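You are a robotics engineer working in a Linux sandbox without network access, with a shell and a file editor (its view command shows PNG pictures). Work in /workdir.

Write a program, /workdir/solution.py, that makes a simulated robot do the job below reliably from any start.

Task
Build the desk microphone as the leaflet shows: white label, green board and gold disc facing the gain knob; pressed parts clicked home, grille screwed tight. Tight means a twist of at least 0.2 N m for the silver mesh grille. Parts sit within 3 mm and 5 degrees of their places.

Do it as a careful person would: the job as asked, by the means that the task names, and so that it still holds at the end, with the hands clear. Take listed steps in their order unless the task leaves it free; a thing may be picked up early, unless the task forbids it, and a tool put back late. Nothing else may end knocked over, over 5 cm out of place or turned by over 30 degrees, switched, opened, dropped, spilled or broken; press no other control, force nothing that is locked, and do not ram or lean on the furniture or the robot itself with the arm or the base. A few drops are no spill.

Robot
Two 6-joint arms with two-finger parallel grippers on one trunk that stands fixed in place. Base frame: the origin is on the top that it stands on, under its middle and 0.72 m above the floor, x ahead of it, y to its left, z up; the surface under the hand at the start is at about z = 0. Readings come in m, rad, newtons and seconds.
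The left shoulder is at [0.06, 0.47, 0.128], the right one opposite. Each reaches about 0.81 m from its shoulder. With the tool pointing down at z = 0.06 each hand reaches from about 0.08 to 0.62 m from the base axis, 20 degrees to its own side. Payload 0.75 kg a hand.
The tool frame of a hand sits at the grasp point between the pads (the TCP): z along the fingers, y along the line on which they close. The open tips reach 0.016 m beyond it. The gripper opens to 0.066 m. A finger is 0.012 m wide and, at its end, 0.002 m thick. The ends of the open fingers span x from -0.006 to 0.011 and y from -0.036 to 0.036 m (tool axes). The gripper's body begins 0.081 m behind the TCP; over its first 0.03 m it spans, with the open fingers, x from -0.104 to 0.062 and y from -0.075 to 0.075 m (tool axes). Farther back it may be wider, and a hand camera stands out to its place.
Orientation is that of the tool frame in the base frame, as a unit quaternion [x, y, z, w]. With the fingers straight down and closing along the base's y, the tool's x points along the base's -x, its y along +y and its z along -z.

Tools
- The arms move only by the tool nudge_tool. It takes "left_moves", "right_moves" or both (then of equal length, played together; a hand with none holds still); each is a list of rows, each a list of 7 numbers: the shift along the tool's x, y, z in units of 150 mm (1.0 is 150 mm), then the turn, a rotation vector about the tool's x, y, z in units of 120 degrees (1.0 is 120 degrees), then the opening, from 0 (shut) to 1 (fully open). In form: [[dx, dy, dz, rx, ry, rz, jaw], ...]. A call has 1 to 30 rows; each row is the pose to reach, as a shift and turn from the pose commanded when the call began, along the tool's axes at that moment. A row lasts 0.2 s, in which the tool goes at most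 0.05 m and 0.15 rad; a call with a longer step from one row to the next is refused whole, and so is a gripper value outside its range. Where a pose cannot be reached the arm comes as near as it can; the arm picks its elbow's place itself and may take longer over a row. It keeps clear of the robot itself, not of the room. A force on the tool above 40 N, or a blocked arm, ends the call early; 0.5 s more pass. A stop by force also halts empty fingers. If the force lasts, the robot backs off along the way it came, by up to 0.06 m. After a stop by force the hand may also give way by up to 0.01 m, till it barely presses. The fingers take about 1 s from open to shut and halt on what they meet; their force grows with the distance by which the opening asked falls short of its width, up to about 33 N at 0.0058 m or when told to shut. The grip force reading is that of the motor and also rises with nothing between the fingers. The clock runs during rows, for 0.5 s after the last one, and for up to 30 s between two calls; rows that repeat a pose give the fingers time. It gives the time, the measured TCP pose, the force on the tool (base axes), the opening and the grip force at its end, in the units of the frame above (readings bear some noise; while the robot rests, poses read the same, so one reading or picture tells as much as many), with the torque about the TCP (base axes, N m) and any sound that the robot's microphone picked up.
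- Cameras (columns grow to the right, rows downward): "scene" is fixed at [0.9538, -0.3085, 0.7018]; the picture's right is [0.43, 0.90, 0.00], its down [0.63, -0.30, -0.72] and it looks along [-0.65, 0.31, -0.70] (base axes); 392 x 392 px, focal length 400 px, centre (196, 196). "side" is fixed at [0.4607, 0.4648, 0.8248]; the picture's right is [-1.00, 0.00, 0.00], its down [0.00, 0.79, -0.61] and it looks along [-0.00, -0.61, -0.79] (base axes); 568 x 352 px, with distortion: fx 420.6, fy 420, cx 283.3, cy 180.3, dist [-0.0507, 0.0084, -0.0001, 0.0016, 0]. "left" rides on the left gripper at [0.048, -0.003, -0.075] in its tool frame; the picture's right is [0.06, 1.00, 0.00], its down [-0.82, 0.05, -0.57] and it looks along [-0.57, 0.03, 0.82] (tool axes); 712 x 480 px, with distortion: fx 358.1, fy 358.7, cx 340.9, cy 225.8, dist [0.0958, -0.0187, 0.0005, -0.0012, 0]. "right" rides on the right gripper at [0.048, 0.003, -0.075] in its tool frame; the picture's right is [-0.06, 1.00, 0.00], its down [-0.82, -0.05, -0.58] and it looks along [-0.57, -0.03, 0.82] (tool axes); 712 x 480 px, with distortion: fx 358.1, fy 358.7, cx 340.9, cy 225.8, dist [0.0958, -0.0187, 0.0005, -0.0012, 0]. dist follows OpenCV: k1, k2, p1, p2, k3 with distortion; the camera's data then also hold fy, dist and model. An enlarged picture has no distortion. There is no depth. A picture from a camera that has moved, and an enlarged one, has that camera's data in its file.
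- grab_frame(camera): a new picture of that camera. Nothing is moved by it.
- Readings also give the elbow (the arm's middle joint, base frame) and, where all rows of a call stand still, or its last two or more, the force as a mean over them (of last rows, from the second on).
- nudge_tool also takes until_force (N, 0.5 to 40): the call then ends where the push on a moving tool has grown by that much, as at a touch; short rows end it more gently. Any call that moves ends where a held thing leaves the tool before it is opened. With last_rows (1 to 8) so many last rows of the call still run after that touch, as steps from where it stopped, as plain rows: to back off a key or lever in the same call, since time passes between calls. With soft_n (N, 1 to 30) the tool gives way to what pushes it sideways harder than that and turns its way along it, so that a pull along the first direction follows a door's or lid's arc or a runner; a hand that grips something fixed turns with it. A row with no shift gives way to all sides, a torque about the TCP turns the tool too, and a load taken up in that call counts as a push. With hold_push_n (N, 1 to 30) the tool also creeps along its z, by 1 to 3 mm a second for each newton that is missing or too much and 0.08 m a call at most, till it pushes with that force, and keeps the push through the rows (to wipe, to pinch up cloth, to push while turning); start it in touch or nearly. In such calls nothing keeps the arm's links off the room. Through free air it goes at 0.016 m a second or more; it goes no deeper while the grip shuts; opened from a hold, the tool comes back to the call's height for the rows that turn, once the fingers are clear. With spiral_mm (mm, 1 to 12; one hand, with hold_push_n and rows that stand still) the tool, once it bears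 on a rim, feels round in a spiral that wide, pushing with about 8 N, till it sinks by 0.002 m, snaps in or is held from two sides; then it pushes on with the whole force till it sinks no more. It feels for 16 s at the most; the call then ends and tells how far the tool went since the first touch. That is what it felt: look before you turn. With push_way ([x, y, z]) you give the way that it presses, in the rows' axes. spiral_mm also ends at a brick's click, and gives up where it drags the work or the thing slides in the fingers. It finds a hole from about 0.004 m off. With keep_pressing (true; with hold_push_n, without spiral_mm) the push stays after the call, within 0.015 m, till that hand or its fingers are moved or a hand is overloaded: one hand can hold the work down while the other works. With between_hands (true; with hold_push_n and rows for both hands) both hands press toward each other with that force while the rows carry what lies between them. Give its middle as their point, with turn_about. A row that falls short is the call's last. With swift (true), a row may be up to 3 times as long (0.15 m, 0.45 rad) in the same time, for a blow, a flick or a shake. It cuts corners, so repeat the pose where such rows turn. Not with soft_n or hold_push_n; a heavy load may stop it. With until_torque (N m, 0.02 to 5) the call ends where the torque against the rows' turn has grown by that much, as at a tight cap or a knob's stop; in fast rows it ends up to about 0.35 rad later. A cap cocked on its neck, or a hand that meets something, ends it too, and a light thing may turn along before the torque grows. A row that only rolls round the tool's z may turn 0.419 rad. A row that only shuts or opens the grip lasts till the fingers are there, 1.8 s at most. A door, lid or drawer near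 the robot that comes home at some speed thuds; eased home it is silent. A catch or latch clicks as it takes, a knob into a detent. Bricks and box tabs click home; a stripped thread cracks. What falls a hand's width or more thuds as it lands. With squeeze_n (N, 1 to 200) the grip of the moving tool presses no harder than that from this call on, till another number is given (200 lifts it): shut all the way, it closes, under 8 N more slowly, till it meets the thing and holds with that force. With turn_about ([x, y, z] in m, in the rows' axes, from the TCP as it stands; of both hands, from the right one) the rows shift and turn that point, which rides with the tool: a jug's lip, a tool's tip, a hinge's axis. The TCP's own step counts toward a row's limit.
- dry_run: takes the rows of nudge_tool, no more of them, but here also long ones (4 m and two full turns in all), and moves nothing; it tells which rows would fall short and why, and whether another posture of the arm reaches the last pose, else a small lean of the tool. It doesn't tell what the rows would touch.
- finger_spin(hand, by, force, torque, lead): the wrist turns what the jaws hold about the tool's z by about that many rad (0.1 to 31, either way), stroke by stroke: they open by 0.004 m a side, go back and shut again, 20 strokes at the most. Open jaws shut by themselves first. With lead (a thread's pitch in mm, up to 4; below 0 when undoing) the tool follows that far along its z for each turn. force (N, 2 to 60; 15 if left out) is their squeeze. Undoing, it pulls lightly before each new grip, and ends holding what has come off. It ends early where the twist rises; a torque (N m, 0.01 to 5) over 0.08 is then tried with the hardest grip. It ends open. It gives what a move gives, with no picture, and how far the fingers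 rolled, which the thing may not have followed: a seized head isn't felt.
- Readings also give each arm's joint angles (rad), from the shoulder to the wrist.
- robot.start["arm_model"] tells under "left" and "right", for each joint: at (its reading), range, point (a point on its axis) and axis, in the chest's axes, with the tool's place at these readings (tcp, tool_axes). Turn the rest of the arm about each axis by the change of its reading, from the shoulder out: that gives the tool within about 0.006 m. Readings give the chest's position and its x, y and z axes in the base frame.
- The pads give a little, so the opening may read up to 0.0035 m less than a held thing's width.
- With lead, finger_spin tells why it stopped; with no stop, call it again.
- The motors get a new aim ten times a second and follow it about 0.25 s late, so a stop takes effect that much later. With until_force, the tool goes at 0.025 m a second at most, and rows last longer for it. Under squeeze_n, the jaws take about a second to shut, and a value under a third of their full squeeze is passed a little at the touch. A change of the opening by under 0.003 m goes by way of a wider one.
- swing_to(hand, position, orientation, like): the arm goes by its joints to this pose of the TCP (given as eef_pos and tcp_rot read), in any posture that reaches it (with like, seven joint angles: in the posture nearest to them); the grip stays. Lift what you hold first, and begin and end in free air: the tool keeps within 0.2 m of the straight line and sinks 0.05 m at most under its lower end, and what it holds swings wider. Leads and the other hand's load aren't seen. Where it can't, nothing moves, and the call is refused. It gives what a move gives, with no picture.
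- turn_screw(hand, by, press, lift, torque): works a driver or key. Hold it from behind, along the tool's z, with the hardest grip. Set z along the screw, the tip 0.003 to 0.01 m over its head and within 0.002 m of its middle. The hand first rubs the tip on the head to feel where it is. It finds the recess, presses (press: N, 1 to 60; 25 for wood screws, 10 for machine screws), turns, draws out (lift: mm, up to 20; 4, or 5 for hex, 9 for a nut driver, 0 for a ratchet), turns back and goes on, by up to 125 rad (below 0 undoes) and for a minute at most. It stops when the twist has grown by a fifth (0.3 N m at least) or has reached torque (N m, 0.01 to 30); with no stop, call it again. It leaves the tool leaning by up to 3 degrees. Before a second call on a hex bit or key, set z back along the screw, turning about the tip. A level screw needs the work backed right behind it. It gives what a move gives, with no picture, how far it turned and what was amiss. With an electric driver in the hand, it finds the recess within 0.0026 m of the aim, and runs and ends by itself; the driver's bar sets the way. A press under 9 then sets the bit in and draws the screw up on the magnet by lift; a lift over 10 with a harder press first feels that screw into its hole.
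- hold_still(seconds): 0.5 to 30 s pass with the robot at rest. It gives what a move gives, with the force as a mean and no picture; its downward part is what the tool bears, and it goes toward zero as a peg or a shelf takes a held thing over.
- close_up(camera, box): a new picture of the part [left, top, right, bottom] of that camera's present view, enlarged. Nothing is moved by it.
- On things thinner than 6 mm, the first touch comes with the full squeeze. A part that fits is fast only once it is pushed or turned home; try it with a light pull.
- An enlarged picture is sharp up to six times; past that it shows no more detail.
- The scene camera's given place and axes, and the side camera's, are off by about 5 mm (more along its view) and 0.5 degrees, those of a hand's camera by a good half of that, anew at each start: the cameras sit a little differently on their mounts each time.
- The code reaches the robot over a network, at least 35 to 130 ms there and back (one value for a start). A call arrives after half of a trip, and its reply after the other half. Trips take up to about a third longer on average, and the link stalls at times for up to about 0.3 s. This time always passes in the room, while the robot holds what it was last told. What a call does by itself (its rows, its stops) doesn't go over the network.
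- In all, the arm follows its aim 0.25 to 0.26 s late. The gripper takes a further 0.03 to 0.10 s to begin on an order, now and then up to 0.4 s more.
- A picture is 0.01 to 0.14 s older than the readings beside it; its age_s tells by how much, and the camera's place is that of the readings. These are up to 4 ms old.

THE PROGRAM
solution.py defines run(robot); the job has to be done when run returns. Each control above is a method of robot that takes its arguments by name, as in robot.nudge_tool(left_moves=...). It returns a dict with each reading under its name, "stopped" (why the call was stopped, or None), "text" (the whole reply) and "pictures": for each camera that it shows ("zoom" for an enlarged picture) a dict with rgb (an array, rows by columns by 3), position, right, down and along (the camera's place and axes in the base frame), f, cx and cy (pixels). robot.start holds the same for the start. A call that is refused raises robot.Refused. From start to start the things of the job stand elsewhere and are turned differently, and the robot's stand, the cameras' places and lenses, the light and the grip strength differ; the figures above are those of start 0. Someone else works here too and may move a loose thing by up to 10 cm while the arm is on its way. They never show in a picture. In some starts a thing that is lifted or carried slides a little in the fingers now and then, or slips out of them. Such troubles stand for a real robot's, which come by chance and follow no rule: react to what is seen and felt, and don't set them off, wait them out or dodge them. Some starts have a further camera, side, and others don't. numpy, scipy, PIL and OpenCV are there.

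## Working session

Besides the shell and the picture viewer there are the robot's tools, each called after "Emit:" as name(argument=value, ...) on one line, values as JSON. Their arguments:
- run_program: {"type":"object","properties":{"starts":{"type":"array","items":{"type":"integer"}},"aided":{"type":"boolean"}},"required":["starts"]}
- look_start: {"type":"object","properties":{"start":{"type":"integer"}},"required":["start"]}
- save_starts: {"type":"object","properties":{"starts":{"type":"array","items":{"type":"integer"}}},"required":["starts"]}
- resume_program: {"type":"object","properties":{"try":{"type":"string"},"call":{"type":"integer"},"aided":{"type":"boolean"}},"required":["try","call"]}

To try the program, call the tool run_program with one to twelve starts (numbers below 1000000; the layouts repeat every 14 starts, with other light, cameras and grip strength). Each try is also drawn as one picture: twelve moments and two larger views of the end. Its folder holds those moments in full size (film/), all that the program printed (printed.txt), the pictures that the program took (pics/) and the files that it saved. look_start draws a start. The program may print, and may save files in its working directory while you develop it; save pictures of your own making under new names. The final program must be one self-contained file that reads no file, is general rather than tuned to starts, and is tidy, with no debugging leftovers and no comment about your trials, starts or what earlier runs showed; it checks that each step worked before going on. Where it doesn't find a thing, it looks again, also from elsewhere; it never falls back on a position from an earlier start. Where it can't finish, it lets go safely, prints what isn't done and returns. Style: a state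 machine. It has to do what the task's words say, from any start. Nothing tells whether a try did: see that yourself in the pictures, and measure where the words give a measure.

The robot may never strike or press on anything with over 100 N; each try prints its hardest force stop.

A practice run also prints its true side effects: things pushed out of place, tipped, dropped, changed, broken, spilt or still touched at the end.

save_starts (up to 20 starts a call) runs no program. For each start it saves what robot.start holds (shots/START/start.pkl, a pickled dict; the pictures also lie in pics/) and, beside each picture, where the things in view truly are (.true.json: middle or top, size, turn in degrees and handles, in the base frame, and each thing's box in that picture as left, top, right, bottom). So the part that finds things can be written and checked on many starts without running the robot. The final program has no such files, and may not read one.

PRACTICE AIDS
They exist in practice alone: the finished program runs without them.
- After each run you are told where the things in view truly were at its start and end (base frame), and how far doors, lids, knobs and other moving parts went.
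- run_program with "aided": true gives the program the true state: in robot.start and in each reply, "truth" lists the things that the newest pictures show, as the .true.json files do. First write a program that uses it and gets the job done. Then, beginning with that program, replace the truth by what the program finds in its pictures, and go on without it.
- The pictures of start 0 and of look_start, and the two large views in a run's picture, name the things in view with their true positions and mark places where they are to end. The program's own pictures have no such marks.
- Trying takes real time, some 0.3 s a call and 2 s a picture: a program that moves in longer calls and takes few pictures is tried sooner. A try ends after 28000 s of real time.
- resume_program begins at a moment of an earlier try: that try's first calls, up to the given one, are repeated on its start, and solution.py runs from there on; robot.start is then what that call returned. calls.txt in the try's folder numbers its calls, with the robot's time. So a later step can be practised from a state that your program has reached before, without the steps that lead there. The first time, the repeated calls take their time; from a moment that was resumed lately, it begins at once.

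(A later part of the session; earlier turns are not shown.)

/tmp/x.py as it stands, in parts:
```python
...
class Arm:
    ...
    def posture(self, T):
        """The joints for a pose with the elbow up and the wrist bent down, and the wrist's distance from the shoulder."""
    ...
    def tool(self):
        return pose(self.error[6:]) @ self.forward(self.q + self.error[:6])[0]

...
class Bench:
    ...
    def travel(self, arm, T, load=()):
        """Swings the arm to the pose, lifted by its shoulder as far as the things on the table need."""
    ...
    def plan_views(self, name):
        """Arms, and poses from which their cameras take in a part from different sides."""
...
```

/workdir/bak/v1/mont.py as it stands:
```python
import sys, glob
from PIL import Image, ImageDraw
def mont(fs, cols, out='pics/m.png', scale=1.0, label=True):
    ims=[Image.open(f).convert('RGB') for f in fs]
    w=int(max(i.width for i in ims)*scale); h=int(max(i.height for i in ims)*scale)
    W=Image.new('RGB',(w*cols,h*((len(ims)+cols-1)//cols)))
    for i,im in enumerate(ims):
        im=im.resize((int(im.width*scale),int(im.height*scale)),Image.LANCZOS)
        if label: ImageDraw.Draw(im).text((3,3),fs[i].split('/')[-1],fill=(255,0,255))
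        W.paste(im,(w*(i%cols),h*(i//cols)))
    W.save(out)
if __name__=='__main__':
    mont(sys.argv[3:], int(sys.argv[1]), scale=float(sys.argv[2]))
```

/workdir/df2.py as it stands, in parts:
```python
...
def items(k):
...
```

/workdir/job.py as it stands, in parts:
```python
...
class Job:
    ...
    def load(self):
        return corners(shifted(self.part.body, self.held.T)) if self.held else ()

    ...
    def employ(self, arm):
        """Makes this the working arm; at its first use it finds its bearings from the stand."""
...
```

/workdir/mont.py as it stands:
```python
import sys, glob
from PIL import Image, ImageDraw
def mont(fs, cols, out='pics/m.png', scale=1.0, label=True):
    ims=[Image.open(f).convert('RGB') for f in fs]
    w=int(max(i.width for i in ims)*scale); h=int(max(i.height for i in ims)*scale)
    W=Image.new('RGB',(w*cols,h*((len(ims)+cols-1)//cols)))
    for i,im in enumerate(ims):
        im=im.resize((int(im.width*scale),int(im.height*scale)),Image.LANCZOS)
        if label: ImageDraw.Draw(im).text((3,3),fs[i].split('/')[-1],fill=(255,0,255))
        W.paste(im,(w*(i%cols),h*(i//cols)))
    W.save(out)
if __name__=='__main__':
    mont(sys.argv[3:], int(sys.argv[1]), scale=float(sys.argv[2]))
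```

```bash
cd /workdir && cat arm.py
```

```text
from search import *


# ---------------------------------------------------------------- the arms

OPEN_WIDTH = 0.066
ROW_SHIFT, ROW_TURN = 0.15, 120 * DEG
JOINT_STIFFNESS = np.array([80, 280, 260, 60, 115, 25])
FRICTION_READING = np.array([1.7, 2.8, 2.4, 0.8, 1.3, 0.35]) / DEG
WAIST, SHOULDER, ELBOW, TWIST, BEND, ROLL = range(6)
WRIST = np.array([0, 0, -0.2])
PAD = np.array([5.3, 0, 12]) * MM
FIRST_ERROR = np.diag(np.r_[np.array([1, 1, 1, 2.5, 2.5, 2.5]) * DEG, np.array([7, 7, 1]) * MM] ** 2)


class Setback(Exception):
    """A step has not worked. It may name the state that makes up for it."""

    def __init__(self, trouble, remedy=None):
        super().__init__(trouble)
        self.remedy = remedy


def finger(side, grow):
    tip = [(x, y, 16 + grow) for x in (0.3 - grow, 10.3 + grow) for y in (-0.2 - grow, 1.5 + grow)]
    root = [(-26.5 - grow, 7.3 - grow, -58), (-26.5, 20, -58), (24.7 + grow, 7.3 - grow, -58), (24.7 + grow, 35 + 4 * grow, -58)]
    return Block("black", [(x, side * y, z) for x, y, z in tip + root])


FINGERS = {grow: [finger(side, grow) for side in (-1, 1)] for grow in (0, 0.6)}
HAND_BODY = MM * np.array([
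    *((x, y, z) for x in np.linspace(-104, 62, 7) for y in np.linspace(-75, 75, 6) for z in (-81, -111)),  # the gripper
    *((66, y, -62) for y in (-22, 0, 22)), (39, 0, -57), (31, 0, -40), (22, 0, -23),  # the camera and its line of sight
    *((x, y, z) for x in (-40, 40) for y in (-40, 40) for z in (-155, -200))])  # the wrist


def fingers(width, grow=0.6):
    """The two fingers in the tool's frame, a little enlarged unless told otherwise."""
    return [(solid, pose((0, side * width / 2, 0))) for side, solid in zip((-1, 1), FINGERS[grow])]


def hand_points(width):
    """Points on the outside of the hand, in the tool's frame."""
    ends = [corners([piece]) for piece in fingers(width, 0)]
    return np.concatenate([*(end[:4] + share * (end[4:] - end[:4]) for end in ends for share in np.linspace(0, 1, 6)), HAND_BODY])


def hand_frame(heading, tilt):
    """Fingers that lean from straight down by `tilt` toward `heading`, with the camera on the low side."""
    ahead = np.array([np.cos(heading), np.sin(heading), 0])
    z, x = ahead * np.sin(tilt) - UP * np.cos(tilt), -ahead * np.cos(tilt) - UP * np.sin(tilt)
    return np.c_[x, np.cross(z, x), z]


def camera_pose(data):
    u, _, v = np.linalg.svd(np.c_[data["right"], data["down"], data["along"]])
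    return pose(data["position"], u @ v)


def spun(T, angle):
    return T @ upright((0, 0, 0), angle)


def backed(T, distance):
    return T @ pose((0, 0, -distance))


def raised(T, height):
    return pose(T[:3, 3] + UP * height, T[:3, :3])


def line(A, B, shift, angle):
    """Evenly spaced poses from A (left out) to B."""
    step = step_between(A, B)
    count = int(max(np.linalg.norm(step[:3]) / shift, np.linalg.norm(step[3:]) / angle)) + 1
    return [nudged(A, step * (i + 1) / count) for i in range(count)]


class Arm:
    """One arm. Its poses are true ones: the readings, corrected by the joint offsets that its camera reveals."""

    def __init__(self, rig, side):
        self.rig, self.side = rig, side
        start = rig.robot.start
        model, chest = start["arm_model"][side], np.array(start["chest position"])
        self.used = [i for i, (low, high) in enumerate(model["range"]) if high > low]
        self.home, self.limits, axes, points = (np.array(model[key])[self.used] for key in ("at", "range", "axis", "point"))
        self.axes, self.points = unit(axes), points + chest
        self.crosses = np.array([np.cross(np.eye(3), axis) for axis in self.axes])
        u, _, v = np.linalg.svd(np.array(model["tool_axes"]).T)
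        self.home_tool = pose(model["tcp"] + chest, u @ v)
        self.shoulder = self.points[SHOULDER]
        self.links = np.linalg.norm(np.diff([self.shoulder, self.points[ELBOW], carry(self.home_tool, WRIST)], axis=0), axis=1)
        self.error, self.error_cov, self.oriented = np.zeros(9), FIRST_ERROR, False
        self.slack, self.jaw = np.zeros(6), 1.0
        self.q = self.joints_of(start)
        self.read(start)
        self.read_mount = inverse(self.forward(self.q)[0]) @ camera_pose(start["pictures"][side])
        self.mount = self.read_mount

    def forward(self, q):
        """The tool's pose, its rates of change with the joints, and the joints' places."""
        R, p, axes, points = np.eye(3), np.zeros(3), np.empty((6, 3)), np.empty((6, 3))
        for j, (angle, K) in enumerate(zip(q - self.home, self.crosses)):
            axes[j], points[j] = R @ self.axes[j], R @ self.points[j] + p
            R = R @ (np.eye(3) + np.sin(angle) * K + (1 - np.cos(angle)) * K @ K)
            p = points[j] - R @ self.points[j]
        T = pose(p, R) @ self.home_tool
        return T, np.r_[np.cross(axes, T[:3, 3] - points).T, axes.T], points

    def inverse(self, T, q):
        for _ in range(30):
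            now, J, _ = self.forward(q)
            miss = step_between(now, T)
            if abs(miss).max() < 1e-6:
                break
            step = np.linalg.solve(J.T @ J + 1e-6 * np.eye(6), J.T @ miss)
            q = q + step * min(1, 0.4 / abs(step).max())
        return q

    def bearings(self, wrist):
        """The waist's, shoulder's and elbow's angles that put the wrist there, each from a zero of its own."""
        span, (upper, fore) = wrist - self.shoulder, self.links
        length = np.linalg.norm(span)
        lift, bend = np.arccos(np.clip([(upper ** 2 + length ** 2 - fore ** 2) / (2 * upper * length),
                                        (upper ** 2 + fore ** 2 - length ** 2) / (2 * upper * fore)], -1, 1))
        return np.array([heading_of(span) * self.axes[WAIST, 2], -np.arcsin(span[2] / length) - lift, -bend])

    def posture(self, T):
        """The joints for a pose with the elbow up and the wrist bent down, and the wrist's distance from the shoulder."""
        T, q = pose(-self.error[6:]) @ T, np.zeros(6)
        q[:3] = self.home[:3] + wrap(self.bearings(carry(T, WRIST)) - self.bearings(carry(self.home_tool, WRIST)))
        straight, J, _ = self.forward(q)
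        R, axes = straight[:3, :3].T @ T[:3, :3], straight[:3, :3].T @ J[3:, 3:]
        way = np.sign(axes[1, 1])
        q[TWIST] = np.arctan2(way * R[1, 2], way * R[0, 2]) * np.sign(axes[2, 0])
        q[BEND] = np.arccos(np.clip(R[2, 2], -1, 1))
        q[ROLL] = np.arctan2(way * R[2, 1], -way * R[2, 0]) * np.sign(axes[2, 2])
        return q - self.error[:6], np.linalg.norm(carry(T, WRIST) - self.shoulder)

    def joints_of(self, reply):
        """The joint readings, made finer by the tool's reading."""
        T = pose(reply[self.side + "_eef_pos"], Rotation.from_quat(reply[self.side + "_tcp_rot"]).as_matrix())
        q = np.array(reply[self.side + "_joint angles"])[self.used]
        now, J, _ = self.forward(q)
        weighted = J.T / np.repeat([0.04 * MM, 0.1 * DEG], 3) ** 2
        return q + np.linalg.solve(weighted @ J + np.eye(6) / (0.05 * DEG) ** 2, weighted @ step_between(now, T))

    def read(self, reply):
        self.note_joints(self.joints_of(reply))
        self.width, self.moment = reply[self.side + "_grip_width"], np.array(reply[self.side + "_moment"])
        self.force = np.array(reply.get(self.side + "_mean force", reply[self.side + "_ft_force"]))

    def feel_slack(self):
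        """In free air the force reading is the joints' friction, which tells how far each aim leads."""
        T, J, points = self.forward(self.q)
        torques = -np.cross(J[3:].T, carry(T, WRIST) - points) @ self.force - J[3:].T @ self.moment
        self.slack = self.slack + np.array([0.5, 0.7, 0.8, 0.7, 0.9, 0.6]) * (torques / FRICTION_READING - self.slack)

    def note_joints(self, q):
        self.slack, self.q = self.slack - (q - self.q), q

    @property
    def tool(self):
        return pose(self.error[6:]) @ self.forward(self.q + self.error[:6])[0]

    @property
    def camera(self):
        return self.tool @ self.mount

    def joints_for(self, T, near):
        return self.inverse(pose(-self.error[6:]) @ T, near + self.error[:6]) - self.error[:6]

    def error_rates(self, point):
        """How a thing seen at this point seems to move with the arm's error."""
        T, J, _ = self.forward(self.q + self.error[:6])
        J[:3] += np.cross(J[3:].T, point - T[:3, 3]).T
        return np.c_[J, np.eye(6, 3)]

    def sight_doubt(self, point):
        """How far a thing at this point may seem off in this arm's camera."""
        H = self.error_rates(point)
        return H @ self.error_cov @ H.T + doubt(1.5 * MM, 0.7 * DEG, point - self.tool[:3, 3])

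    def learn(self, seen, known, sigmas):
        """Corrects the arm's error from a thing's seen pose and its known one; returns the seen pose, corrected."""
        in_hand = inverse(self.tool) @ seen
        H, miss = self.error_rates(seen[:3, 3]), step_between(seen, known)
        noise = doubt(1.2 * MM, 0.6 * DEG) + np.diag(np.square(sigmas))
        gain = self.error_cov @ H.T @ np.linalg.inv(H @ self.error_cov @ H.T + noise)
        self.error = self.error + gain @ miss
        self.error_cov = self.error_cov - gain @ H @ self.error_cov + np.diag(np.r_[np.full(6, 0.1 * DEG), np.full(3, 0.2 * MM)] ** 2)
        return self.tool @ in_hand

    def tool_at(self, q):
        return pose(self.error[6:]) @ self.forward(q + self.error[:6])[0]

    def skeleton(self, q):
        """The places of the shoulder, the elbow, the wrist and the TCP."""
        T, _, points = self.forward(q + self.error[:6])
        return np.array([self.shoulder, points[ELBOW], carry(T, WRIST), T[:3, 3]]) + self.error[6:]

    def body(self):
        """Generous solids around the arm and its hand."""
        body, joints = placed([box("black", (-110, 80), (-85, 85), (-200, -50))], self.tool), self.skeleton(self.q)
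        for a, b in zip(joints, joints[1:]):
            z = unit(b - a)
            x = unit(np.cross(z, np.eye(3)[abs(z).argmin()]))
            body.append((rod("black", 65, -40, np.linalg.norm(b - a) / MM + 20), pose(a, np.c_[x, np.cross(z, x), z])))
        return body

    def calibrate(self):
        """Finds how the camera sits on the hand, from its view of the empty fingers."""
        tips = [(x, y, z) for x in (0, 0.01) for y in (-0.045, 0.045) for z in (0.016, -0.01)]
        picture = self.rig.look(self.side, carry(self.tool, tips), 0.005)
        picture.screen = []
        fit = locate(picture, fingers(self.width, 0), self.tool, doubt(3 * MM, 0.3 * DEG, self.tool[:3, 3] - picture.eye))
        if fit.support > 0.35:
            self.mount = inverse(fit.T) @ picture.camera
        return fit.support > 0.35

    def play(self, q, way):
        """By how much each joint's aim must lead before its friction lets it move that way."""
        reach = np.hypot(*(self.forward(q)[0][:2, 3] - self.shoulder[:2]))
        forth = np.array([0.18, 0.9 * reach, 0.42, 0.1, 0.18, 0.14])
        back = np.where(np.arange(6) == SHOULDER, 1.6 * reach, forth)
        return np.where(way > 0, forth, back) * np.sign(way) * DEG

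    def send(self, aims, **options):
        """Plays joint aims as rows, which count from the present aim. Tells whether they ran without a stop."""
        poses = [self.forward(self.q + self.slack)[0]]
        for q in aims:
            poses += line(poses[-1], self.forward(q)[0], 0.048, 0.145)
        rows_per_call = min(30, int(2.6 / max(np.linalg.norm(step_between(A, B)[3:]) + 1e-3 for A, B in zip(poses, poses[1:]))))
        for first in range(0, len(poses) - 1, rows_per_call):
            rows = [inverse(poses[first]) @ T for T in poses[first + 1:first + 1 + rows_per_call]]
            rows = [np.r_[T[:3, 3] / ROW_SHIFT, turn_vector(T[:3, :3]) / ROW_TURN, self.jaw].tolist() for T in rows]
            if self.rig.call("nudge_tool", **{self.side + "_moves": rows}, **options)["stopped"]:
                self.slack = np.zeros(6)
                return False
        self.slack = aims[-1] - self.q
        return True

    def ramp(self, aim, rows, **options):
        start = self.q + self.slack
        return self.send([start + (aim - start) * (i + 1) / rows for i in range(rows)], **options)

    def leading(self, path):
        """Aims for the joint poses, with each joint's aim leading by its play."""
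        rest, way, aims = self.q, np.zeros(6), []
        for q in path:
            due = abs(q - rest) > 0.04 * DEG
            way, rest = np.where(due, q - rest, way), np.where(due, q, rest)
            aims.append(q + self.play(q, way))
        return aims

    def track(self, path):
        """Moves through the joint poses in free air, and centres the aims at the end."""
        aims = self.leading(path)
        if not self.send(aims + [aims[-1]] * 2 + [path[-1]]):
            raise Setback(f"the {self.side} arm was stopped on its way")
        self.slack = np.clip(self.slack, -0.3 * DEG, 0.3 * DEG)
        self.feel_slack()

    def swing(self, start, end, shift=0.035):
        """Joint poses in even steps from start (left out) to end."""
        samples = [self.forward(start + (end - start) * k / 4)[0] for k in range(5)]
        steps = np.array([step_between(A, B) for A, B in zip(samples, samples[1:])])
        count = int(4 * max(np.linalg.norm(steps[:, :3], axis=1).max() / shift, np.linalg.norm(steps[:, 3:], axis=1).max() / 0.1)) + 1
        return [start + (end - start) * (k + 1) / count for k in range(count)]

    def move(self, *poses, pace=12 * MM):
        """Takes the tool along straight lines through the poses."""
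        path = [self.q]
        for A, B in zip([self.tool, *poses], poses):
            for T in line(A, B, pace, 0.1):
                path.append(self.joints_for(T, path[-1]))
        if abs(np.diff(path, axis=0)).max() > 0.5:
            raise Setback(f"the {self.side} arm is at the end of its reach")
        self.track(path[1:])

    def step(self, change, rows=2):
        """Moves some joints a little, and eases the aims of the others."""
        lead = 0.85 * self.play(self.q, change)
        kept = np.sign(change) * np.clip(self.slack * np.sign(change), abs(lead), 2.5 * abs(lead))
        start = self.q + np.where(change == 0, 0.4 * self.slack, kept)
        self.send([start + change * (i + 1) / rows for i in range(rows)])
        self.feel_slack()

    def lowered(self, q, point, height):
        """The joints with the shoulder alone turned until this point of the tool is at the given height."""
        q = q.copy()
        for _ in range(3):
            at = carry(self.tool_at(q), point)
            q[SHOULDER] += (at[2] - height) / np.hypot(*(at - self.shoulder)[:2])
        return q

    def above(self, goal, point, height):
        """The pose from which the shoulder alone lowers that point of the tool by `height` into the goal."""
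        return self.tool_at(self.lowered(self.joints_for(goal, self.q), point, carry(goal, point)[2] + height))

    def miss_below(self, goal, point):
        """How the tool would miss its goal, at this point of it, if the shoulder alone lowered it there."""
        target = carry(goal, point)
        q = self.lowered(self.q, point, target[2])
        T, J, _ = self.forward(q + self.error[:6])
        J[:3] += np.cross(J[3:].T, T[:3, :3] @ point).T
        return step_between(self.tool_at(q) @ pose(point), goal @ pose(point)), J

    def aimed(self, goal, point, within):
        miss = self.miss_below(goal, point)[0]
        return np.linalg.norm(miss[:2]) < within and np.linalg.norm(miss[3:5]) < 2.2 * DEG and abs(miss[5]) < 1.2 * DEG

    def trim(self, goal, point, within, rounds=4):
        """Brings the tool onto the shoulder's arc through the goal, by the wrist as far as that serves."""
        weights = 1 / np.array([0.1 * MM, 0.1 * MM, 0.1 * MM, 1 * DEG, 1 * DEG, 0.7 * DEG])
        for _ in range(rounds):
            if self.aimed(goal, point, within):
                break
            miss, J = self.miss_below(goal, point)
            free = abs(np.linalg.solve(J, miss)) > np.array([0.25, 0, 0.7, 0, 0, 0.4]) * DEG
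            change = np.zeros(6)
            change[free] = np.linalg.lstsq(J[:, free] * weights[:, None], miss * weights, rcond=None)[0]
            rise = J[2] @ change - J[2, SHOULDER] * change[SHOULDER]
            change[SHOULDER] *= rise < -2 * MM
            self.step(np.where(abs(change) > 0.02 * DEG, change, 0))

    def lower(self, point, height, pace=2 * MM):
        """Lowers that point of the tool to the height by the shoulder alone."""
        change = self.lowered(self.q, point, height) - self.q
        self.step(change, int(np.clip(abs(carry(self.tool, point)[2] - height) / pace + 1, 1, 25)))

    def yielding(self, q, force, point):
        """By how much the aims must lead for this point of the tool to push with that force."""
        T, J, _ = self.forward(q + self.error[:6])
        return J.T @ np.r_[force, np.cross(T[:3, :3] @ point, force)] / JOINT_STIFFNESS

    def push(self, q, force, point, rows=5, **options):
        """Aims for the joint pose, pressing straight down with that point of the tool."""
        return self.ramp(q + self.yielding(q, -UP * force, point), rows, **options)

    def set_jaw(self, width):
        self.jaw = min(width / OPEN_WIDTH, 1.0)
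        self.send([self.q + self.slack] * 3)


class Crank:
    """A hand that swings about an upright axis, `half` either way from the grip, to screw what it holds."""

    def __init__(self, arm, axis, grip, half):
        self.arm, self.axis, self.grip, self.half = arm, axis, grip, half
        self.offset, self.trail = arm.q - arm.posture(axis @ grip)[0], []

    @property
    def angle(self):
        return yaw_of(inverse(self.axis) @ self.arm.tool @ inverse(self.grip))

    @property
    def twist(self):
        return -self.arm.moment @ self.arm.tool[:3, 2]

    def path(self, start, end, step):
        angles = np.linspace(start, end, int(abs(end - start) / step) + 2)[1:]
        return [self.arm.posture(spun(self.axis, angle) @ self.grip)[0] + self.offset for angle in angles]

    def note_drift(self):
        self.trail.append(self.arm.tool[:2, 3] - self.arm.tool_at(self.path(self.angle, self.angle, 1)[0])[:2, 3])

    def turn(self, start, end, step=4.1 * DEG, **options):
        """Swings between the angles while pressing down lightly. Tells whether that ran without a stop."""
        self.note_drift()
        path = self.path(start, end, step)
        moving = np.ptp(self.path(-self.half, self.half, 0.3), axis=0) > 1 * DEG
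        aims = np.where(moving, self.arm.leading(path), path)
        return self.arm.send([aim + self.arm.yielding(aim, -5 * UP, np.zeros(3)) for aim in aims], **options)

    def unwind(self, angle):
        """Opens the fingers and swings them to that angle, about the axis that the last strokes have circled."""
        self.note_drift()
        self.axis, self.trail = pose([*np.mean(self.trail, axis=0), 0]) @ self.axis, []
        self.arm.ramp(self.arm.q, 2)
        self.arm.set_jaw(OPEN_WIDTH)
        self.arm.track(self.path(self.angle, angle, 0.13))


class Rig:
    """The robot: its two arms and its cameras."""

    def __init__(self, robot):
        self.robot = robot
        self.lenses, self.clicked = robot.start["pictures"], False
        self.arms = {side: Arm(self, side) for side in ("left", "right")}

    def call(self, name, **arguments):
        reply = getattr(self.robot, name)(**arguments)
        self.clicked |= bool(re.search(r"heard:.*(snap|click)", reply["text"]))
        if "left_eef_pos" in reply:
            for arm in self.arms.values():
                arm.read(reply)
        return reply

    def box_around(self, camera, points, margin):
        """The part of the camera's view that shows the points, in its own pixels."""
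        lens, arm = self.lenses[camera], self.arms.get(camera)
        size = np.array(lens["rgb"].shape[1::-1])
        if points is None:
            return [0, 0, *size.tolist()]
        local = carry(inverse(arm.camera if arm else camera_pose(lens)), points)
        flat = np.clip(local[:, :2] / np.maximum(local[:, 2:], 0.01), -1.2, 1.2)
        k1, k2 = lens.get("dist", (0, 0))[:2]
        r2 = (flat ** 2).sum(1, keepdims=True)
        pixels = flat * (1 + k1 * r2 + k2 * r2 ** 2) * lens["f"] + (lens["cx"], lens["cy"])
        pad = margin * lens["f"] / max(np.median(local[:, 2]), 0.03)
        low, high = np.clip(pixels.min(0) - pad, 0, size), np.clip(pixels.max(0) + pad, 0, size)
        half = np.clip(((high - low) / size).max(), 1 / 6, 1) * size / 2
        middle = np.clip((low + high) / 2, half, size - half)
        return np.r_[middle - half, middle + half].round().astype(int).tolist()

    def look(self, camera, points=None, margin=0.01):
        """A new picture of that camera, enlarged on the points."""
        data = self.call("close_up", camera=camera, box=self.box_around(camera, points, margin))["pictures"]["zoom"]
        T, arm = camera_pose(data), self.arms.get(camera)
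        if arm:
            arm.note_joints(arm.inverse(T @ inverse(arm.read_mount), arm.q))
            T, screen = arm.camera, shifted(fingers(arm.width), arm.tool)
        else:
            screen = [piece for arm in self.arms.values() for piece in arm.body()]
        return Picture(np.ascontiguousarray(data["rgb"]), T, data["f"], (data["cx"] - 0.5, data["cy"] - 0.5), screen)
```

```bash
cd /workdir && grep -n "STATE\|SETBACK\|DROP\|TRUTH" runs/043_start66/log.txt | sed -n 40,110p | cut -c1-200; ls runs/043_start66/pics | sed -n 1,5p; ls runs/043_start66/pics | wc -l; sed -n 300,325p runs/043_start66/calls.txt | cut -c1-150
```

```text
168:176 t245 STATE align ['tube'] right
172:178 t247 STATE enter ['tube'] right
179:182 t253 STATE align ['tube'] right
189:188 t261 STATE enter ['tube'] right
193:190 t264 STATE press ['tube'] right
197:192 t267 STATE release ['tube'] right
198:195 t273 STATE inspect ['tube'] right
203:198 t276 STATE advance ['tube'] right
204:198 t276 STATE choose ['ring'] right [0.295, 0.007, 0.037] 44.0
205:198 t276 STATE approach ['ring'] right
207:200 t283 STATE grasp ['ring'] right
213:214 t299 STATE choose ['ring'] right [0.295, 0.007, 0.037] 44.0
214:214 t299 STATE carry ['ring'] right
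220:219 t308 STATE align ['ring'] right
227:224 t314 STATE enter ['ring'] right
234:228 t320 STATE press ['ring'] right
244:234 t328 STATE release ['ring'] right
245:237 t334 STATE inspect ['ring'] right
250:240 t336 STATE advance ['ring'] right
251:240 t336 STATE choose ['capsule'] right [0.295, 0.007, 0.037] 44.0
254:245 t347 STATE approach ['capsule'] left
256:247 t351 STATE grasp ['capsule'] left
262:257 t363 STATE choose ['capsule'] left [0.295, 0.007, 0.037] 44.0
263:257 t363 STATE carry ['capsule'] left
264:      DROP capsule row 10 of 18 [0.254 0.056 0.3  ]
266:  SETBACK the left arm was stopped on its way
267:259 t369 STATE recover ['capsule'] left
268:262 t374 STATE choose ['capsule'] left [0.295, 0.007, 0.037] 44.0
269:262 t374 STATE search ['capsule'] left
390:306 t379 STATE examine ['capsule'] left
391:  SETBACK the capsule isn't where it seemed to be
392:309 t433 STATE recover ['capsule'] right
393:310 t435 STATE choose ['capsule'] right [0.295, 0.007, 0.037] 44.0
394:310 t435 STATE search ['capsule'] right
515:355 t442 STATE examine ['capsule'] right
516:  SETBACK the capsule isn't where it seemed to be
517:355 t442 STATE recover ['capsule'] right
518:355 t442 STATE choose ['capsule'] right [0.295, 0.007, 0.037] 44.0
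519:355 t442 STATE search ['capsule'] right
1090:545 t677 STATE examine ['capsule'] right
1111:  SETBACK the capsule isn't where it seemed to be
1112:549 t715 STATE recover ['capsule'] right
1113:550 t719 STATE choose ['capsule'] right [0.295, 0.007, 0.037] 44.0
1114:550 t719 STATE search ['capsule'] right
1815:780 t953 STATE examine ['capsule'] right
1816:  SETBACK the capsule isn't where it seemed to be
1817:780 t953 STATE recover ['capsule'] right
1818:780 t953 STATE choose ['capsule'] right [0.295, 0.007, 0.037] 44.0
1819:780 t953 STATE search ['capsule'] right
2520:  SETBACK the capsule is nowhere to be seen
2521:1011 t1279 STATE recover ['capsule'] right
2522:1011 t1279 STATE choose ['capsule'] right [0.295, 0.007, 0.037] 44.0
2523:1011 t1279 STATE search ['capsule'] right
2644:1054 t1279 STATE examine ['capsule'] right
2655:1057 t1335 STATE choose ['capsule'] right [0.295, 0.007, 0.037] 44.0
2656:  SETBACK no grip takes the capsule to its seat the way it lies
2657:1057 t1335 STATE rearrange ['capsule'] right
2658:1057 t1335 STATE approach ['capsule'] right
2660:1060 t1350 STATE grasp ['capsule'] right
2666:1072 t1364 STATE choose ['capsule'] right [0.295, 0.007, 0.037] 44.0
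2667:1072 t1364 STATE set_right ['capsule'] right
2670:1085 t1393 STATE examine ['capsule'] right
2681:1088 t1401 STATE choose ['capsule'] right [0.295, 0.007, 0.037] 44.0
2682:  SETBACK no grip takes the capsule to its seat the way it lies
2683:1088 t1401 STATE rearrange ['capsule'] right
2684:1088 t1401 STATE approach ['capsule'] right
2686:1091 t1415 STATE grasp ['capsule'] right
2692:1103 t1429 STATE choose ['capsule'] right [0.295, 0.007, 0.037] 44.0
2693:1103 t1429 STATE set_right ['capsule'] right
2695:1114 t1455 STATE examine ['capsule'] right
2706:1117 t1463 STATE choose ['capsule'] right [0.295, 0.007, 0.037] 44.0
000_left.json
000_left.png
000_right.json
000_right.png
000_scene.json
1916
300 402.9 s close_up
301 413.4 s close_up
302 415.6 s close_up
303 417.5 s close_up
304 419.4 s close_up
305 421.3 s close_up
306 423.4 s close_up
307 427.8 s nudge_tool
308 432.7 s nudge_tool
309 432.8 s close_up
310 435.2 s nudge_tool
311 440.9 s nudge_tool
312 442.4 s nudge_tool
313 442.6 s close_up
314 442.7 s close_up
315 442.9 s close_up
316 443.1 s close_up
317 443.3 s close_up
318 443.4 s close_up
319 443.6 s close_up
320 443.9 s close_up
321 444.0 s close_up
322 444.2 s close_up
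323 444.4 s close_up
324 444.6 s close_up
325 444.8 s close_up
```

```bash
cd /workdir && grep -n "" runs/043_start80/log.txt | awk -F: '$1>0' | grep -n "examine" | head -3; awk '/^236 .*STATE examine/{f=1} f{print; n++} n>45{exit}' runs/043_start80/log.txt | cut -c1-160; ls runs/043_start80/o | sed -n '/^02[34]/p' | head -60 | tr '\n' ' '
```

```text
331:331:236 t199 STATE examine ['chassis'] right
1252:1252:536 t764 STATE examine ['chassis'] left
2171:2171:832 t1319 STATE examine ['chassis'] left
236 t199 STATE examine ['chassis'] right
    238 calibrate s0.71 n302 d -0.4 5.6 4.1 -0.1 0.1 -0.2
    239 discover s0.62 n588 d -18.7 -2.1 1.9 -2.2 2.6 0.8
    242 fit_fallen s0.33 n593 d 5.3 1.4 -0.5 -2.7 3.2 8.0
    242 fit_fallen s0.31 n553 d 2.4 4.4 -0.5 2.1 -3.9 8.3
    242 fit_fallen s0.38 n521 d 2.3 -4.6 -0.4 2.7 -4.8 8.3
    242 fit_fallen s0.30 n575 d 5.3 -1.5 -0.4 0.1 -0.9 8.2
    242 fit_fallen s0.17 n553 d -6.2 -6.6 -8.8 1.4 8.2 -10.5
    242 fit_fallen s0.12 n581 d 13.7 1.9 -0.8 -0.5 -1.6 15.7
    242 fit_fallen s0.16 n615 d -2.2 -8.0 -6.3 4.9 3.3 -11.8
    242 fit_fallen s0.10 n644 d -3.6 -5.2 1.6 -0.5 2.4 -14.2
    242 fit_fallen s0.11 n679 d -1.4 -4.9 -0.3 -3.6 1.8 8.7
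    242 fit_fallen s0.10 n674 d -4.3 -4.2 -0.8 -1.7 3.4 8.0
    244 fit_fallen s0.13 n633 d -7.4 -11.0 -3.3 5.7 0.9 -14.1
    244 fit_fallen s0.33 n605 d 6.8 3.9 -1.8 0.1 -0.4 8.4
    244 fit_fallen s0.15 n606 d -10.3 -11.4 -3.7 0.3 4.7 -14.3
    244 fit_fallen s0.29 n598 d 8.7 5.6 -4.4 -2.8 5.4 7.7
    244 fit_fallen s0.39 n569 d 6.8 0.9 -1.8 0.1 -0.4 8.4
    244 fit_fallen s0.16 n544 d 3.9 -1.6 -1.5 2.8 3.1 3.2
    244 fit_fallen s0.15 n519 d -4.6 -13.8 -3.2 3.7 3.0 -14.7
    244 fit_fallen s0.10 n602 d -8.5 3.3 1.4 5.4 4.7 0.2
    244 fit_fallen s0.39 n557 d -10.5 -16.4 -1.8 0.2 -0.4 -21.6
    244 fit_fallen s0.08 n624 d 0.7 -0.4 -1.8 -0.9 1.0 5.4
  SETBACK the chassis isn't where it seemed to be
244 t335 STATE recover ['chassis'] left
245 t343 STATE choose ['chassis'] left [0.295, 0.007, 0.037] 44.0
245 t343 STATE search ['chassis'] left
    260 fit_fallen s0.03 n403 d 10.1 3.4 -1.8 -0.1 -0.9 -12.6
    260 fit_fallen s0.03 n409 d 5.4 0.6 -2.7 -0.9 -0.8 -5.5
    260 fit_fallen s0.05 n419 d -11.4 -16.3 -5.4 -0.2 -8.2 23.4
    260 fit_fallen s0.03 n427 d 6.2 10.4 4.7 3.8 4.0 -13.2
    260 fit_fallen s0.03 n418 d 12.8 -0.4 -1.1 0.1 -0.3 -13.6
    260 fit_fallen s0.02 n434 d 6.8 -0.7 -2.5 -1.4 -0.6 -6.5
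    260 fit_fallen s0.06 n432 d 0.7 -15.1 -2.1 -0.1 -2.8 19.2
    260 fit_fallen s0.05 n428 d -17.3 11.0 4.8 1.3 -3.1 20.3
    260 fit_fallen s0.03 n434 d -1.5 3.7 0.1 -2.8 -2.8 1.4
    260 fit_fallen s0.06 n392 d -12.8 2.8 10.3 10.2 -4.4 14.1
    261 fit_fallen s0.08 n431 d 1.7 0.9 1.7 1.4 2.3 -2.9
    261 fit_fallen s0.04 n425 d -0.6 -2.7 -2.6 -1.1 -0.9 2.3
    261 fit_fallen s0.08 n441 d 0.9 0.3 5.4 2.7 5.5 -2.7
    261 fit_fallen s0.03 n435 d -1.2 1.0 0.9 -0.0 -0.4 -0.8
    261 fit_fallen s0.07 n433 d -5.6 -7.4 -5.9 -3.3 0.4 11.9
    261 fit_fallen s0.03 n448 d 0.5 0.5 -2.7 -0.2 -2.7 1.4
    261 fit_fallen s0.02 n440 d -1.3 1.1 -0.8 -1.3 -0.3 1.6
    261 fit_fallen s0.03 n421 d -4.1 -0.4 -3.4 -2.6 0.2 6.0
    261 fit_fallen s0.04 n495 d -3.2 -2.8 3.7 1.7 -0.1 6.8
0231_213_fit_fallen.jpg 0231_213_fit_fallen.pkl 0231_214_fit_fallen.jpg 0231_214_fit_fallen.pkl 0231_215_fit_fallen.jpg 0231_215_fit_fallen.pkl 0231_216_fit_fallen.jpg 0231_216_fit_fallen.pkl 0231_217_fit_fallen.jpg 0231_217_fit_fallen.pkl 0231_218_fit_fallen.jpg 0231_218_fit_fallen.pkl 0231_219_fit_fallen.jpg 0231_219_fit_fallen.pkl 0231_220_fit_fallen.jpg 0231_220_fit_fallen.pkl 0231_221_fit_fallen.jpg 0231_221_fit_fallen.pkl 0231_222_fit_fallen.jpg 0231_222_fit_fallen.pkl 0232_223_fit_fallen.jpg 0232_223_fit_fallen.pkl 0232_224_fit_fallen.jpg 0232_224_fit_fallen.pkl 0232_225_fit_fallen.jpg 0232_225_fit_fallen.pkl 0232_226_fit_fallen.jpg 0232_226_fit_fallen.pkl 0232_227_fit_fallen.jpg 0232_227_fit_fallen.pkl 0232_228_fit_fallen.jpg 0232_228_fit_fallen.pkl 0232_229_fit_fallen.jpg 0232_229_fit_fallen.pkl 0232_230_fit_fallen.jpg 0232_230_fit_fallen.pkl 0232_231_fit_fallen.jpg 0232_231_fit_fallen.pkl 0232_232_fit_fallen.jpg 0232_232_fit_fallen.pkl 0233_233_fit_fallen.jpg 0233_233_fit_fallen.pkl 0233_234_fit_fallen.jpg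 0233_234_fit_fallen.pkl 0233_235_fit_fallen.jpg 0233_235_fit_fallen.pkl 0233_236_fit_fallen.jpg 0233_236_fit_fallen.pkl 0233_237_fit_fallen.jpg 0233_237_fit_fallen.pkl 0233_238_fit_fallen.jpg 0233_238_fit_fallen.pkl 0233_239_fit_fallen.jpg 0233_239_fit_fallen.pkl 0233_240_fit_fallen.jpg 0233_240_fit_fallen.pkl 0233_241_fit_fallen.jpg 0233_241_fit_fallen.pkl 0233_242_fit_fallen.jpg 0233_242_fit_fallen.pkl 
```

```bash
cd /workdir && ls runs/043_start66/pics | grep -E "^(30[6-9]|310|105[4-7])_" | tr '\n' ' '; cat > t36.py <<'E'
import pickle,sys,json
from job import *
import devrun
j,st,g=pickle.load(open('runs/043_start66/st/0306.pkl','rb'))
b=j.bench; print(b.woods, b.places['capsule'].round(3)); print([(a.side,T[:3,3].round(3)) for a,T in b.plan_views('capsule')])
print({k:v for k,v in g['truth'].items() if 'caps' in k})
for n in ('0355','0780','1054'):
    j,st,g=pickle.load(open('runs/043_start66/st/%s.pkl'%n,'rb'))
    b=j.bench; print(n,b.woods, b.places['capsule'][:3,3].round(3)); print([(a.side,T[:3,3].round(3)) for a,T in b.plan_views('capsule')])
E
python3 t36.py
```

```text
1054_zoom.json 1054_zoom.png 1055_zoom.json 1055_zoom.png 1056_zoom.json 1056_zoom.png 1057_zoom.json 1057_zoom.png 306_zoom.json 306_zoom.png 307_zoom.json 307_zoom.png 308_zoom.json 308_zoom.png 310_zoom.json 310_zoom.png {'scene': array([176.4  , 155.559, 134.098], dtype=float32), 'right': array([180.087, 160.634, 138.097], dtype=float32), 'left': array([189.869, 167.498, 140.915], dtype=float32)} [[ 0.672  0.13  -0.729  0.167]
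 [ 0.741 -0.122  0.661  0.084]
 [-0.003 -0.984 -0.178  0.009]
 [ 0.     0.     0.     1.   ]]
[('right', array([0.198, 0.054, 0.111]))]
{'gold microphone capsule': {'name': 'gold microphone capsule', 'centre': [0.146, 0.099, 0.008], 'size': [0.03, 0.018, 0.04], 'yaw': 47.0, 'tilt': 98, 'foot_top_z': [-0.004, 0.019]}}Traceback (most recent call last):
  File "/workdir/t36.py", line 9, in <module>
    b=j.bench; print(n,b.woods, b.places['capsule'][:3,3].round(3)); print([(a.side,T[:3,3].round(3)) for a,T in b.plan_views('capsule')])
                                ~~~~~~~~^^^^^^^^^^^
KeyError: 'capsule'
```

```bash
cd /workdir && python3 mont.py 3 0.6 runs/043_start66/pics/{306,307,308,310,1056,1057}_zoom.png; sed -n 2644,2656p runs/043_start66/log.txt; ls runs/043_start66/pics | grep -E "^(105[4-9]|106)" | tr '\n' ' '
```

```text
1054 t1279 STATE examine ['capsule'] right
    1057 fit_fallen s0.66 n221 d -2.8 -4.4 0.6 -0.1 -0.4 -13.2
    1057 fit_fallen s0.23 n246 d 2.6 -2.9 -7.3 4.6 5.8 -8.5
    1057 fit_fallen s0.66 n221 d 6.2 4.6 0.6 -0.2 -0.3 16.8
    1057 fit_fallen s0.35 n240 d -0.6 -4.9 -1.0 -3.2 2.3 -12.2
    1057 fit_fallen s0.24 n263 d -3.1 0.3 -2.3 -2.8 4.9 -13.9
    1057 fit_fallen s0.23 n257 d 4.7 -7.3 -5.5 -0.2 1.2 10.1
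    1057 fit_fallen s0.23 n245 d -4.8 5.2 0.9 14.0 5.4 14.7
    1057 fit_fallen s0.26 n258 d 8.6 -4.6 -5.1 1.6 0.5 -11.0
    1057 fit_fallen s0.42 n235 d 1.9 1.6 -6.5 -8.2 -12.2 -4.6
    1057 fit_fallen s0.15 n255 d 3.0 -2.0 -5.7 -1.3 5.3 -9.6
1057 t1335 STATE choose ['capsule'] right [0.295, 0.007, 0.037] 44.0
  SETBACK no grip takes the capsule to its seat the way it lies
1054_zoom.json 1054_zoom.png 1055_zoom.json 1055_zoom.png 1056_zoom.json 1056_zoom.png 1057_zoom.json 1057_zoom.png 1058_zoom.json 1058_zoom.png 1059_zoom.json 1059_zoom.png 1060_zoom.json 1060_zoom.png 1061_zoom.json 1061_zoom.png 1062_zoom.json 1062_zoom.png 1063_zoom.json 1063_zoom.png 1064_zoom.json 1064_zoom.png 1065_zoom.json 1065_zoom.png 1066_zoom.json 1066_zoom.png 1067_zoom.json 1067_zoom.png 1068_zoom.json 1068_zoom.png 1069_zoom.json 1069_zoom.png 
```

View /workdir/pics/m.png

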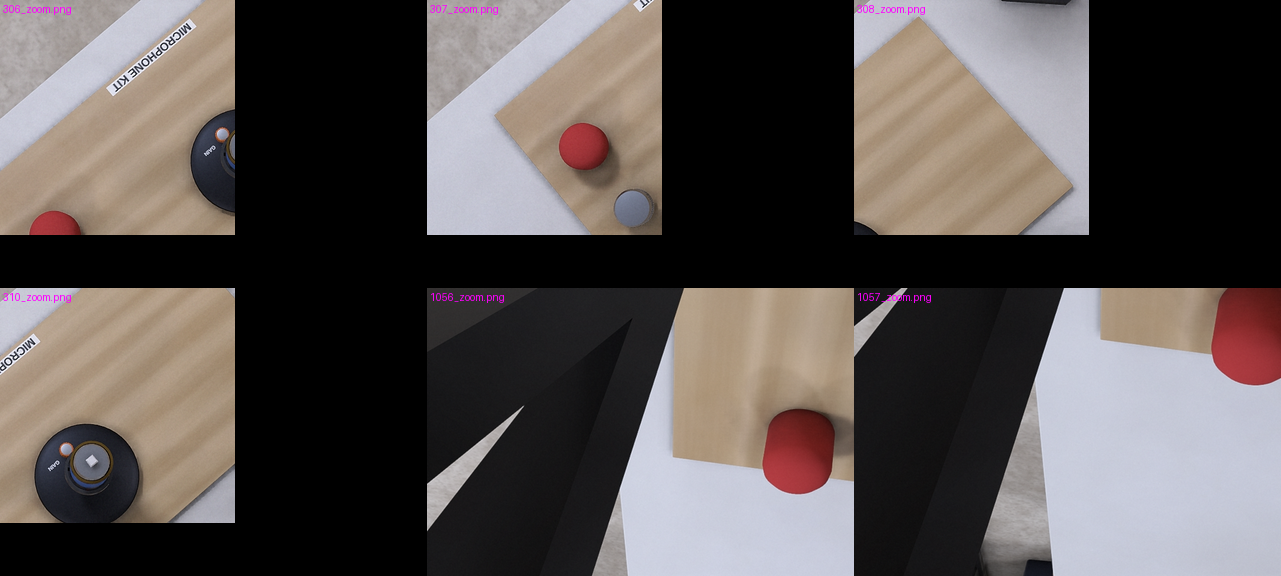

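```bash
cd /workdir && awk '$4=="close_up"{n++} $1==309||$1==1057{print $1,n}' runs/043_start66/calls.txt; n=$(awk '$4=="close_up"{n++} $1==309{print n}' runs/043_start66/calls.txt); m=$(awk '$4=="close_up"{n++} $1==1057{print n}' runs/043_start66/calls.txt); python3 mont.py 2 0.8 runs/043_start66/pics/$(printf %03d $n)_zoom.png runs/043_start66/pics/$(printf %03d $m)_zoom.png; echo $n $m
```

```text
309 162
1057 885
162 885
```

View /workdir/pics/m.png

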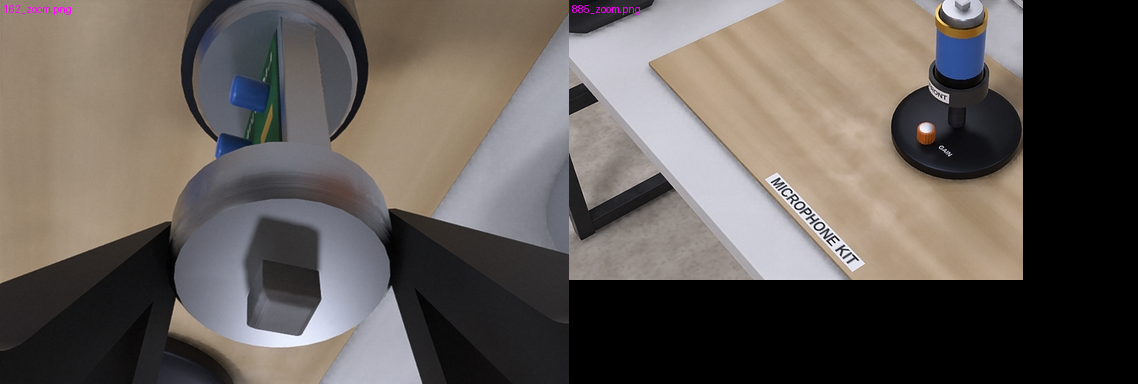

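```bash
cd /workdir && python3 - <<'E'
import json,glob,numpy as np
for f in sorted(glob.glob('runs/043_start66/pics/*_zoom.json'),key=lambda f:int(f.split('/')[-1].split('_')[0])):
    d=json.load(open(f)); p=np.array(d.get('position',[9,9,9]))
    if np.linalg.norm(p-[.2,.05,.17])<.07 and int(f.split('/')[-1].split('_')[0])>250: print(f,p.round(3))
E
```

```text
(no output)
```

```bash
cd /workdir && cat runs/043_start66/pics/306_zoom.json | head -c 900; echo; ls runs/043_start66/pics | sort -n | sed -n '1,30p' | tr '\n' ' '; ls runs/043_start66/pics | sort -n | tail -4; wc -l runs/043_start66/calls.txt
```

```text
{"position": [0.3275, 0.146, 1.3126], "right": [-0.998, -0.0635, 0.0], "down": [-0.0626, 0.9843, -0.1649], "along": [0.0105, -0.1646, -0.9863], "f": 1730.3, "cx": 359.9, "cy": 165.5, "age_s": 0.065}
000_left.json 000_left.png 000_right.json 000_right.png 000_scene.json 000_scene.png 000_side.json 000_side.png 005_zoom.json 005_zoom.png 006_zoom.json 006_zoom.png 007_zoom.json 007_zoom.png 008_zoom.json 008_zoom.png 009_zoom.json 009_zoom.png 010_zoom.json 010_zoom.png 011_zoom.json 011_zoom.png 012_zoom.json 012_zoom.png 013_zoom.json 013_zoom.png 014_zoom.json 014_zoom.png 015_zoom.json 015_zoom.png 1359_zoom.json
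1359_zoom.png
1360_zoom.json
1360_zoom.png
1292 runs/043_start66/calls.txt
```

```bash
cd /workdir && python3 - <<'E'
import json,glob,numpy as np
for f in sorted(glob.glob('runs/043_start66/pics/*_zoom.json'),key=lambda f:int(f.split('/')[-1].split('_')[0])):
    d=json.load(open(f)); p=np.array(d.get('position',[9,9,9])); n=int(f.split('/')[-1].split('_')[0])
    if p[2]<.3 and n>290 and n<1130: print(n,p.round(3),d['f'])
E
```

```text
292 [0.324 0.172 0.092] 812.6
296 [0.323 0.174 0.12 ] 814.2
351 [ 0.412 -0.318  0.17 ] 2230.3
598 [ 0.331 -0.209  0.185] 831.1
600 [ 0.304 -0.094  0.187] 833.6
1120 [ 0.246 -0.004  0.162] 836.3
1123 [0.15  0.1   0.192] 1041.1
1125 [0.142 0.108 0.144] 1055.9
1127 [0.135 0.115 0.115] 893.2
```

```bash
cd /workdir && python3 mont.py 3 0.6 runs/043_start66/pics/{348,349,350,351,352,1120}_zoom.png; ls runs/043_start66/pics | grep -E "^(34[4-9]|35[0-6])_.*png" | tr '\n' ' '; cat runs/043_start66/pics/351_zoom.json; ls -la runs/043_start66/st/0306.pkl runs/043_start66/pics/351_zoom.png;  sed -n 380,392p runs/043_start66/log.txt
```

```text
344_zoom.png 345_zoom.png 346_zoom.png 348_zoom.png 351_zoom.png 355_zoom.png 356_zoom.png {"position": [0.4122, -0.3183, 0.1703], "right": [-0.6473, 0.636, 0.4202], "down": [0.4198, -0.1625, 0.8929], "along": [0.6362, 0.7544, -0.1617], "f": 2230.3, "cx": -1457.5, "cy": 1322.7, "age_s": 0.029}-rw-r--r-- 1 agent agent  406991 Jan  1  1970 runs/043_start66/pics/351_zoom.png
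-rw-r--r-- 1 agent agent 1051176 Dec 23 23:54 runs/043_start66/st/0306.pkl
    306 fit_fallen s0.12 n104 d 0.4 -5.2 1.4 -1.0 0.8 -2.8
    306 fit_fallen s0.08 n104 d -0.3 -0.9 1.2 0.3 1.2 9.5
    306 fit_fallen s0.05 n105 d -8.2 -9.1 2.8 -2.4 0.3 -17.2
    306 fit_fallen s0.17 n104 d 0.6 -2.5 0.5 -12.4 -1.3 -3.0
    306 fit_fallen s0.05 n104 d -0.8 -0.5 1.0 1.0 -0.7 7.5
    306 fit_fallen s0.02 n106 d -3.5 -2.8 0.9 -0.4 0.7 -6.1
    306 fit_fallen s0.12 n102 d 1.3 2.3 0.8 -3.5 2.2 -14.0
    306 fit_fallen s0.14 n104 d -3.5 0.6 0.6 -2.1 -1.8 -6.9
    306 fit_fallen s0.09 n106 d 1.7 -3.8 1.7 1.0 -0.5 -4.0
    306 fit_fallen s0.04 n103 d 2.3 -5.0 1.5 2.6 1.8 4.7
306 t379 STATE examine ['capsule'] left
  SETBACK the capsule isn't where it seemed to be
309 t433 STATE recover ['capsule'] rightTraceback (most recent call last):
  File "/workdir/mont.py", line 13, in <module>
    mont(sys.argv[3:], int(sys.argv[1]), scale=float(sys.argv[2]))
    ~~~~^^^^^^^^^^^^^^^^^^^^^^^^^^^^^^^^^^^^^^^^^^^^^^^^^^^^^^^^^^
  File "/workdir/mont.py", line 4, in mont
    ims=[Image.open(f).convert('RGB') for f in fs]
         ~~~~~~~~~~^^^
    fp = builtins.open(filename, "rb")
FileNotFoundError: [Errno 2] No such file or directory: 'runs/043_start66/pics/349_zoom.png'
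```

View /workdir/pics/m.png

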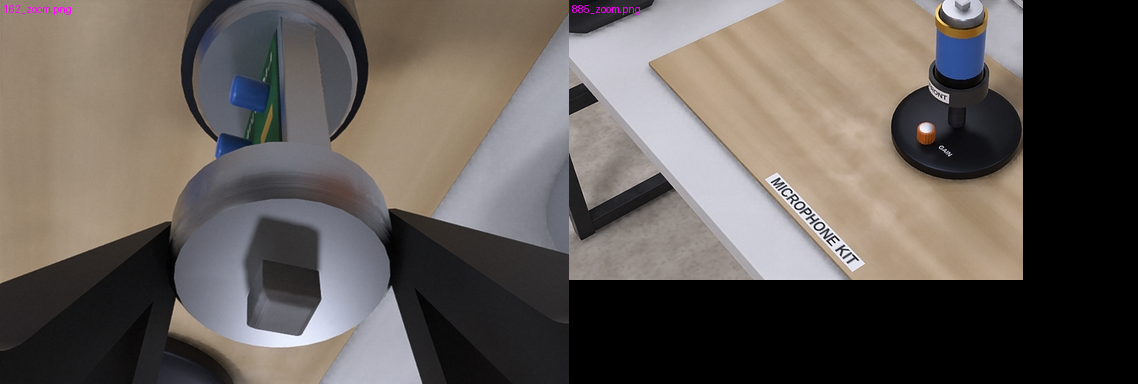

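```bash
cd /workdir && cat > t36.py <<'E'
import pickle,sys,json
from job import *
import devrun
j,st,g=pickle.load(open('runs/043_start66/st/0306.pkl','rb'))
b=j.bench; arm,T=b.plan_views('capsule')[0]
print('q',np.degrees(arm.q),'slack',np.degrees(arm.slack),'err',np.degrees(arm.error[:6]),arm.error[6:]); print(arm.tool.round(3)); print('goal q',np.degrees(arm.posture(T)[0]),arm.posture(T)[1]); print(T.round(3))
l=j.rig.arms['left']; print('left',l.tool.round(3),np.degrees(l.q))
def call(name,**k):
    print(name,list(k),len(list(k.values())[0])); print(np.array(list(k.values())[0]).round(2)[[0,1,-5,-4,-1]]); return dict(stopped=None)
j.rig.call=call
j.employ(arm)
b.travel(arm,T)
E
python3 t36.py; grep -n "SAID" runs/043_start66/log.txt | head -20; ls runs/043_start66; python3 mont.py 2 0.6 runs/043_start66/pics/{351,1120}_zoom.png
```

```text
q [ -2.716 -23.454  91.921   4.58   88.22   -1.075] slack [ 0.041  0.017 -0.006 -0.081  0.031  0.088] err [ 0.701  0.248 -0.307 -2.82  -1.446 -0.245] [0.    0.002 0.   ]
[[-0.907  0.004  0.421  0.36 ]
 [ 0.011  1.     0.016 -0.472]
 [-0.421  0.019 -0.907  0.356]
 [ 0.     0.     0.     1.   ]]
goal q [ 67.799  32.717  66.618  21.956  75.093 -71.254] 0.5372697337846774
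[[ 0.673 -0.698 -0.245  0.198]
 [-0.656 -0.716  0.239  0.054]
 [-0.342  0.    -0.94   0.111]
 [ 0.     0.     0.     1.   ]]
left [[-0.911  0.001  0.412  0.359]
 [-0.005  1.    -0.013  0.471]
 [-0.412 -0.014 -0.911  0.358]
 [ 0.     0.     0.     1.   ]] [ -2.486 -23.752  91.674   4.319  87.362  -0.099]
nudge_tool ['right_moves'] 25
[[ 0.07  0.02 -0.22  0.   -0.05 -0.    1.  ]
 [ 0.15  0.04 -0.42  0.   -0.09 -0.01  1.  ]
 [ 0.31  1.39 -1.17 -0.22 -0.3  -0.6   1.  ]
 [ 0.33  1.53 -1.15 -0.23 -0.3  -0.64  1.  ]
 [ 0.45  1.96 -1.09 -0.29 -0.31 -0.77  1.  ]]
nudge_tool ['right_moves'] 20
[[-0.1   0.05  0.12 -0.02 -0.01 -0.04  1.  ]
 [-0.19  0.12  0.23 -0.05 -0.03 -0.07  1.  ]
 [ 0.41  1.19  2.52 -0.37  0.1  -0.14  1.  ]
 [ 0.56  1.29  2.66 -0.39  0.12 -0.13  1.  ]
 [ 0.56  1.28  2.64 -0.39  0.12 -0.13  1.  ]]
51:      SAID 71 heard: snap
102:      SAID 114 heard: snap
141:      SAID 150 heard: snap
265:      SAID 259 
2730:      SAID 1139 heard: snap
2856:      SAID 1236 stopped in row 7 (left hand): the torque grew by the amount asked; the commanded pose is now the measured one
calls.txt
film
film.png
log.txt
o
pics
printed.txt
solution.py
st
```

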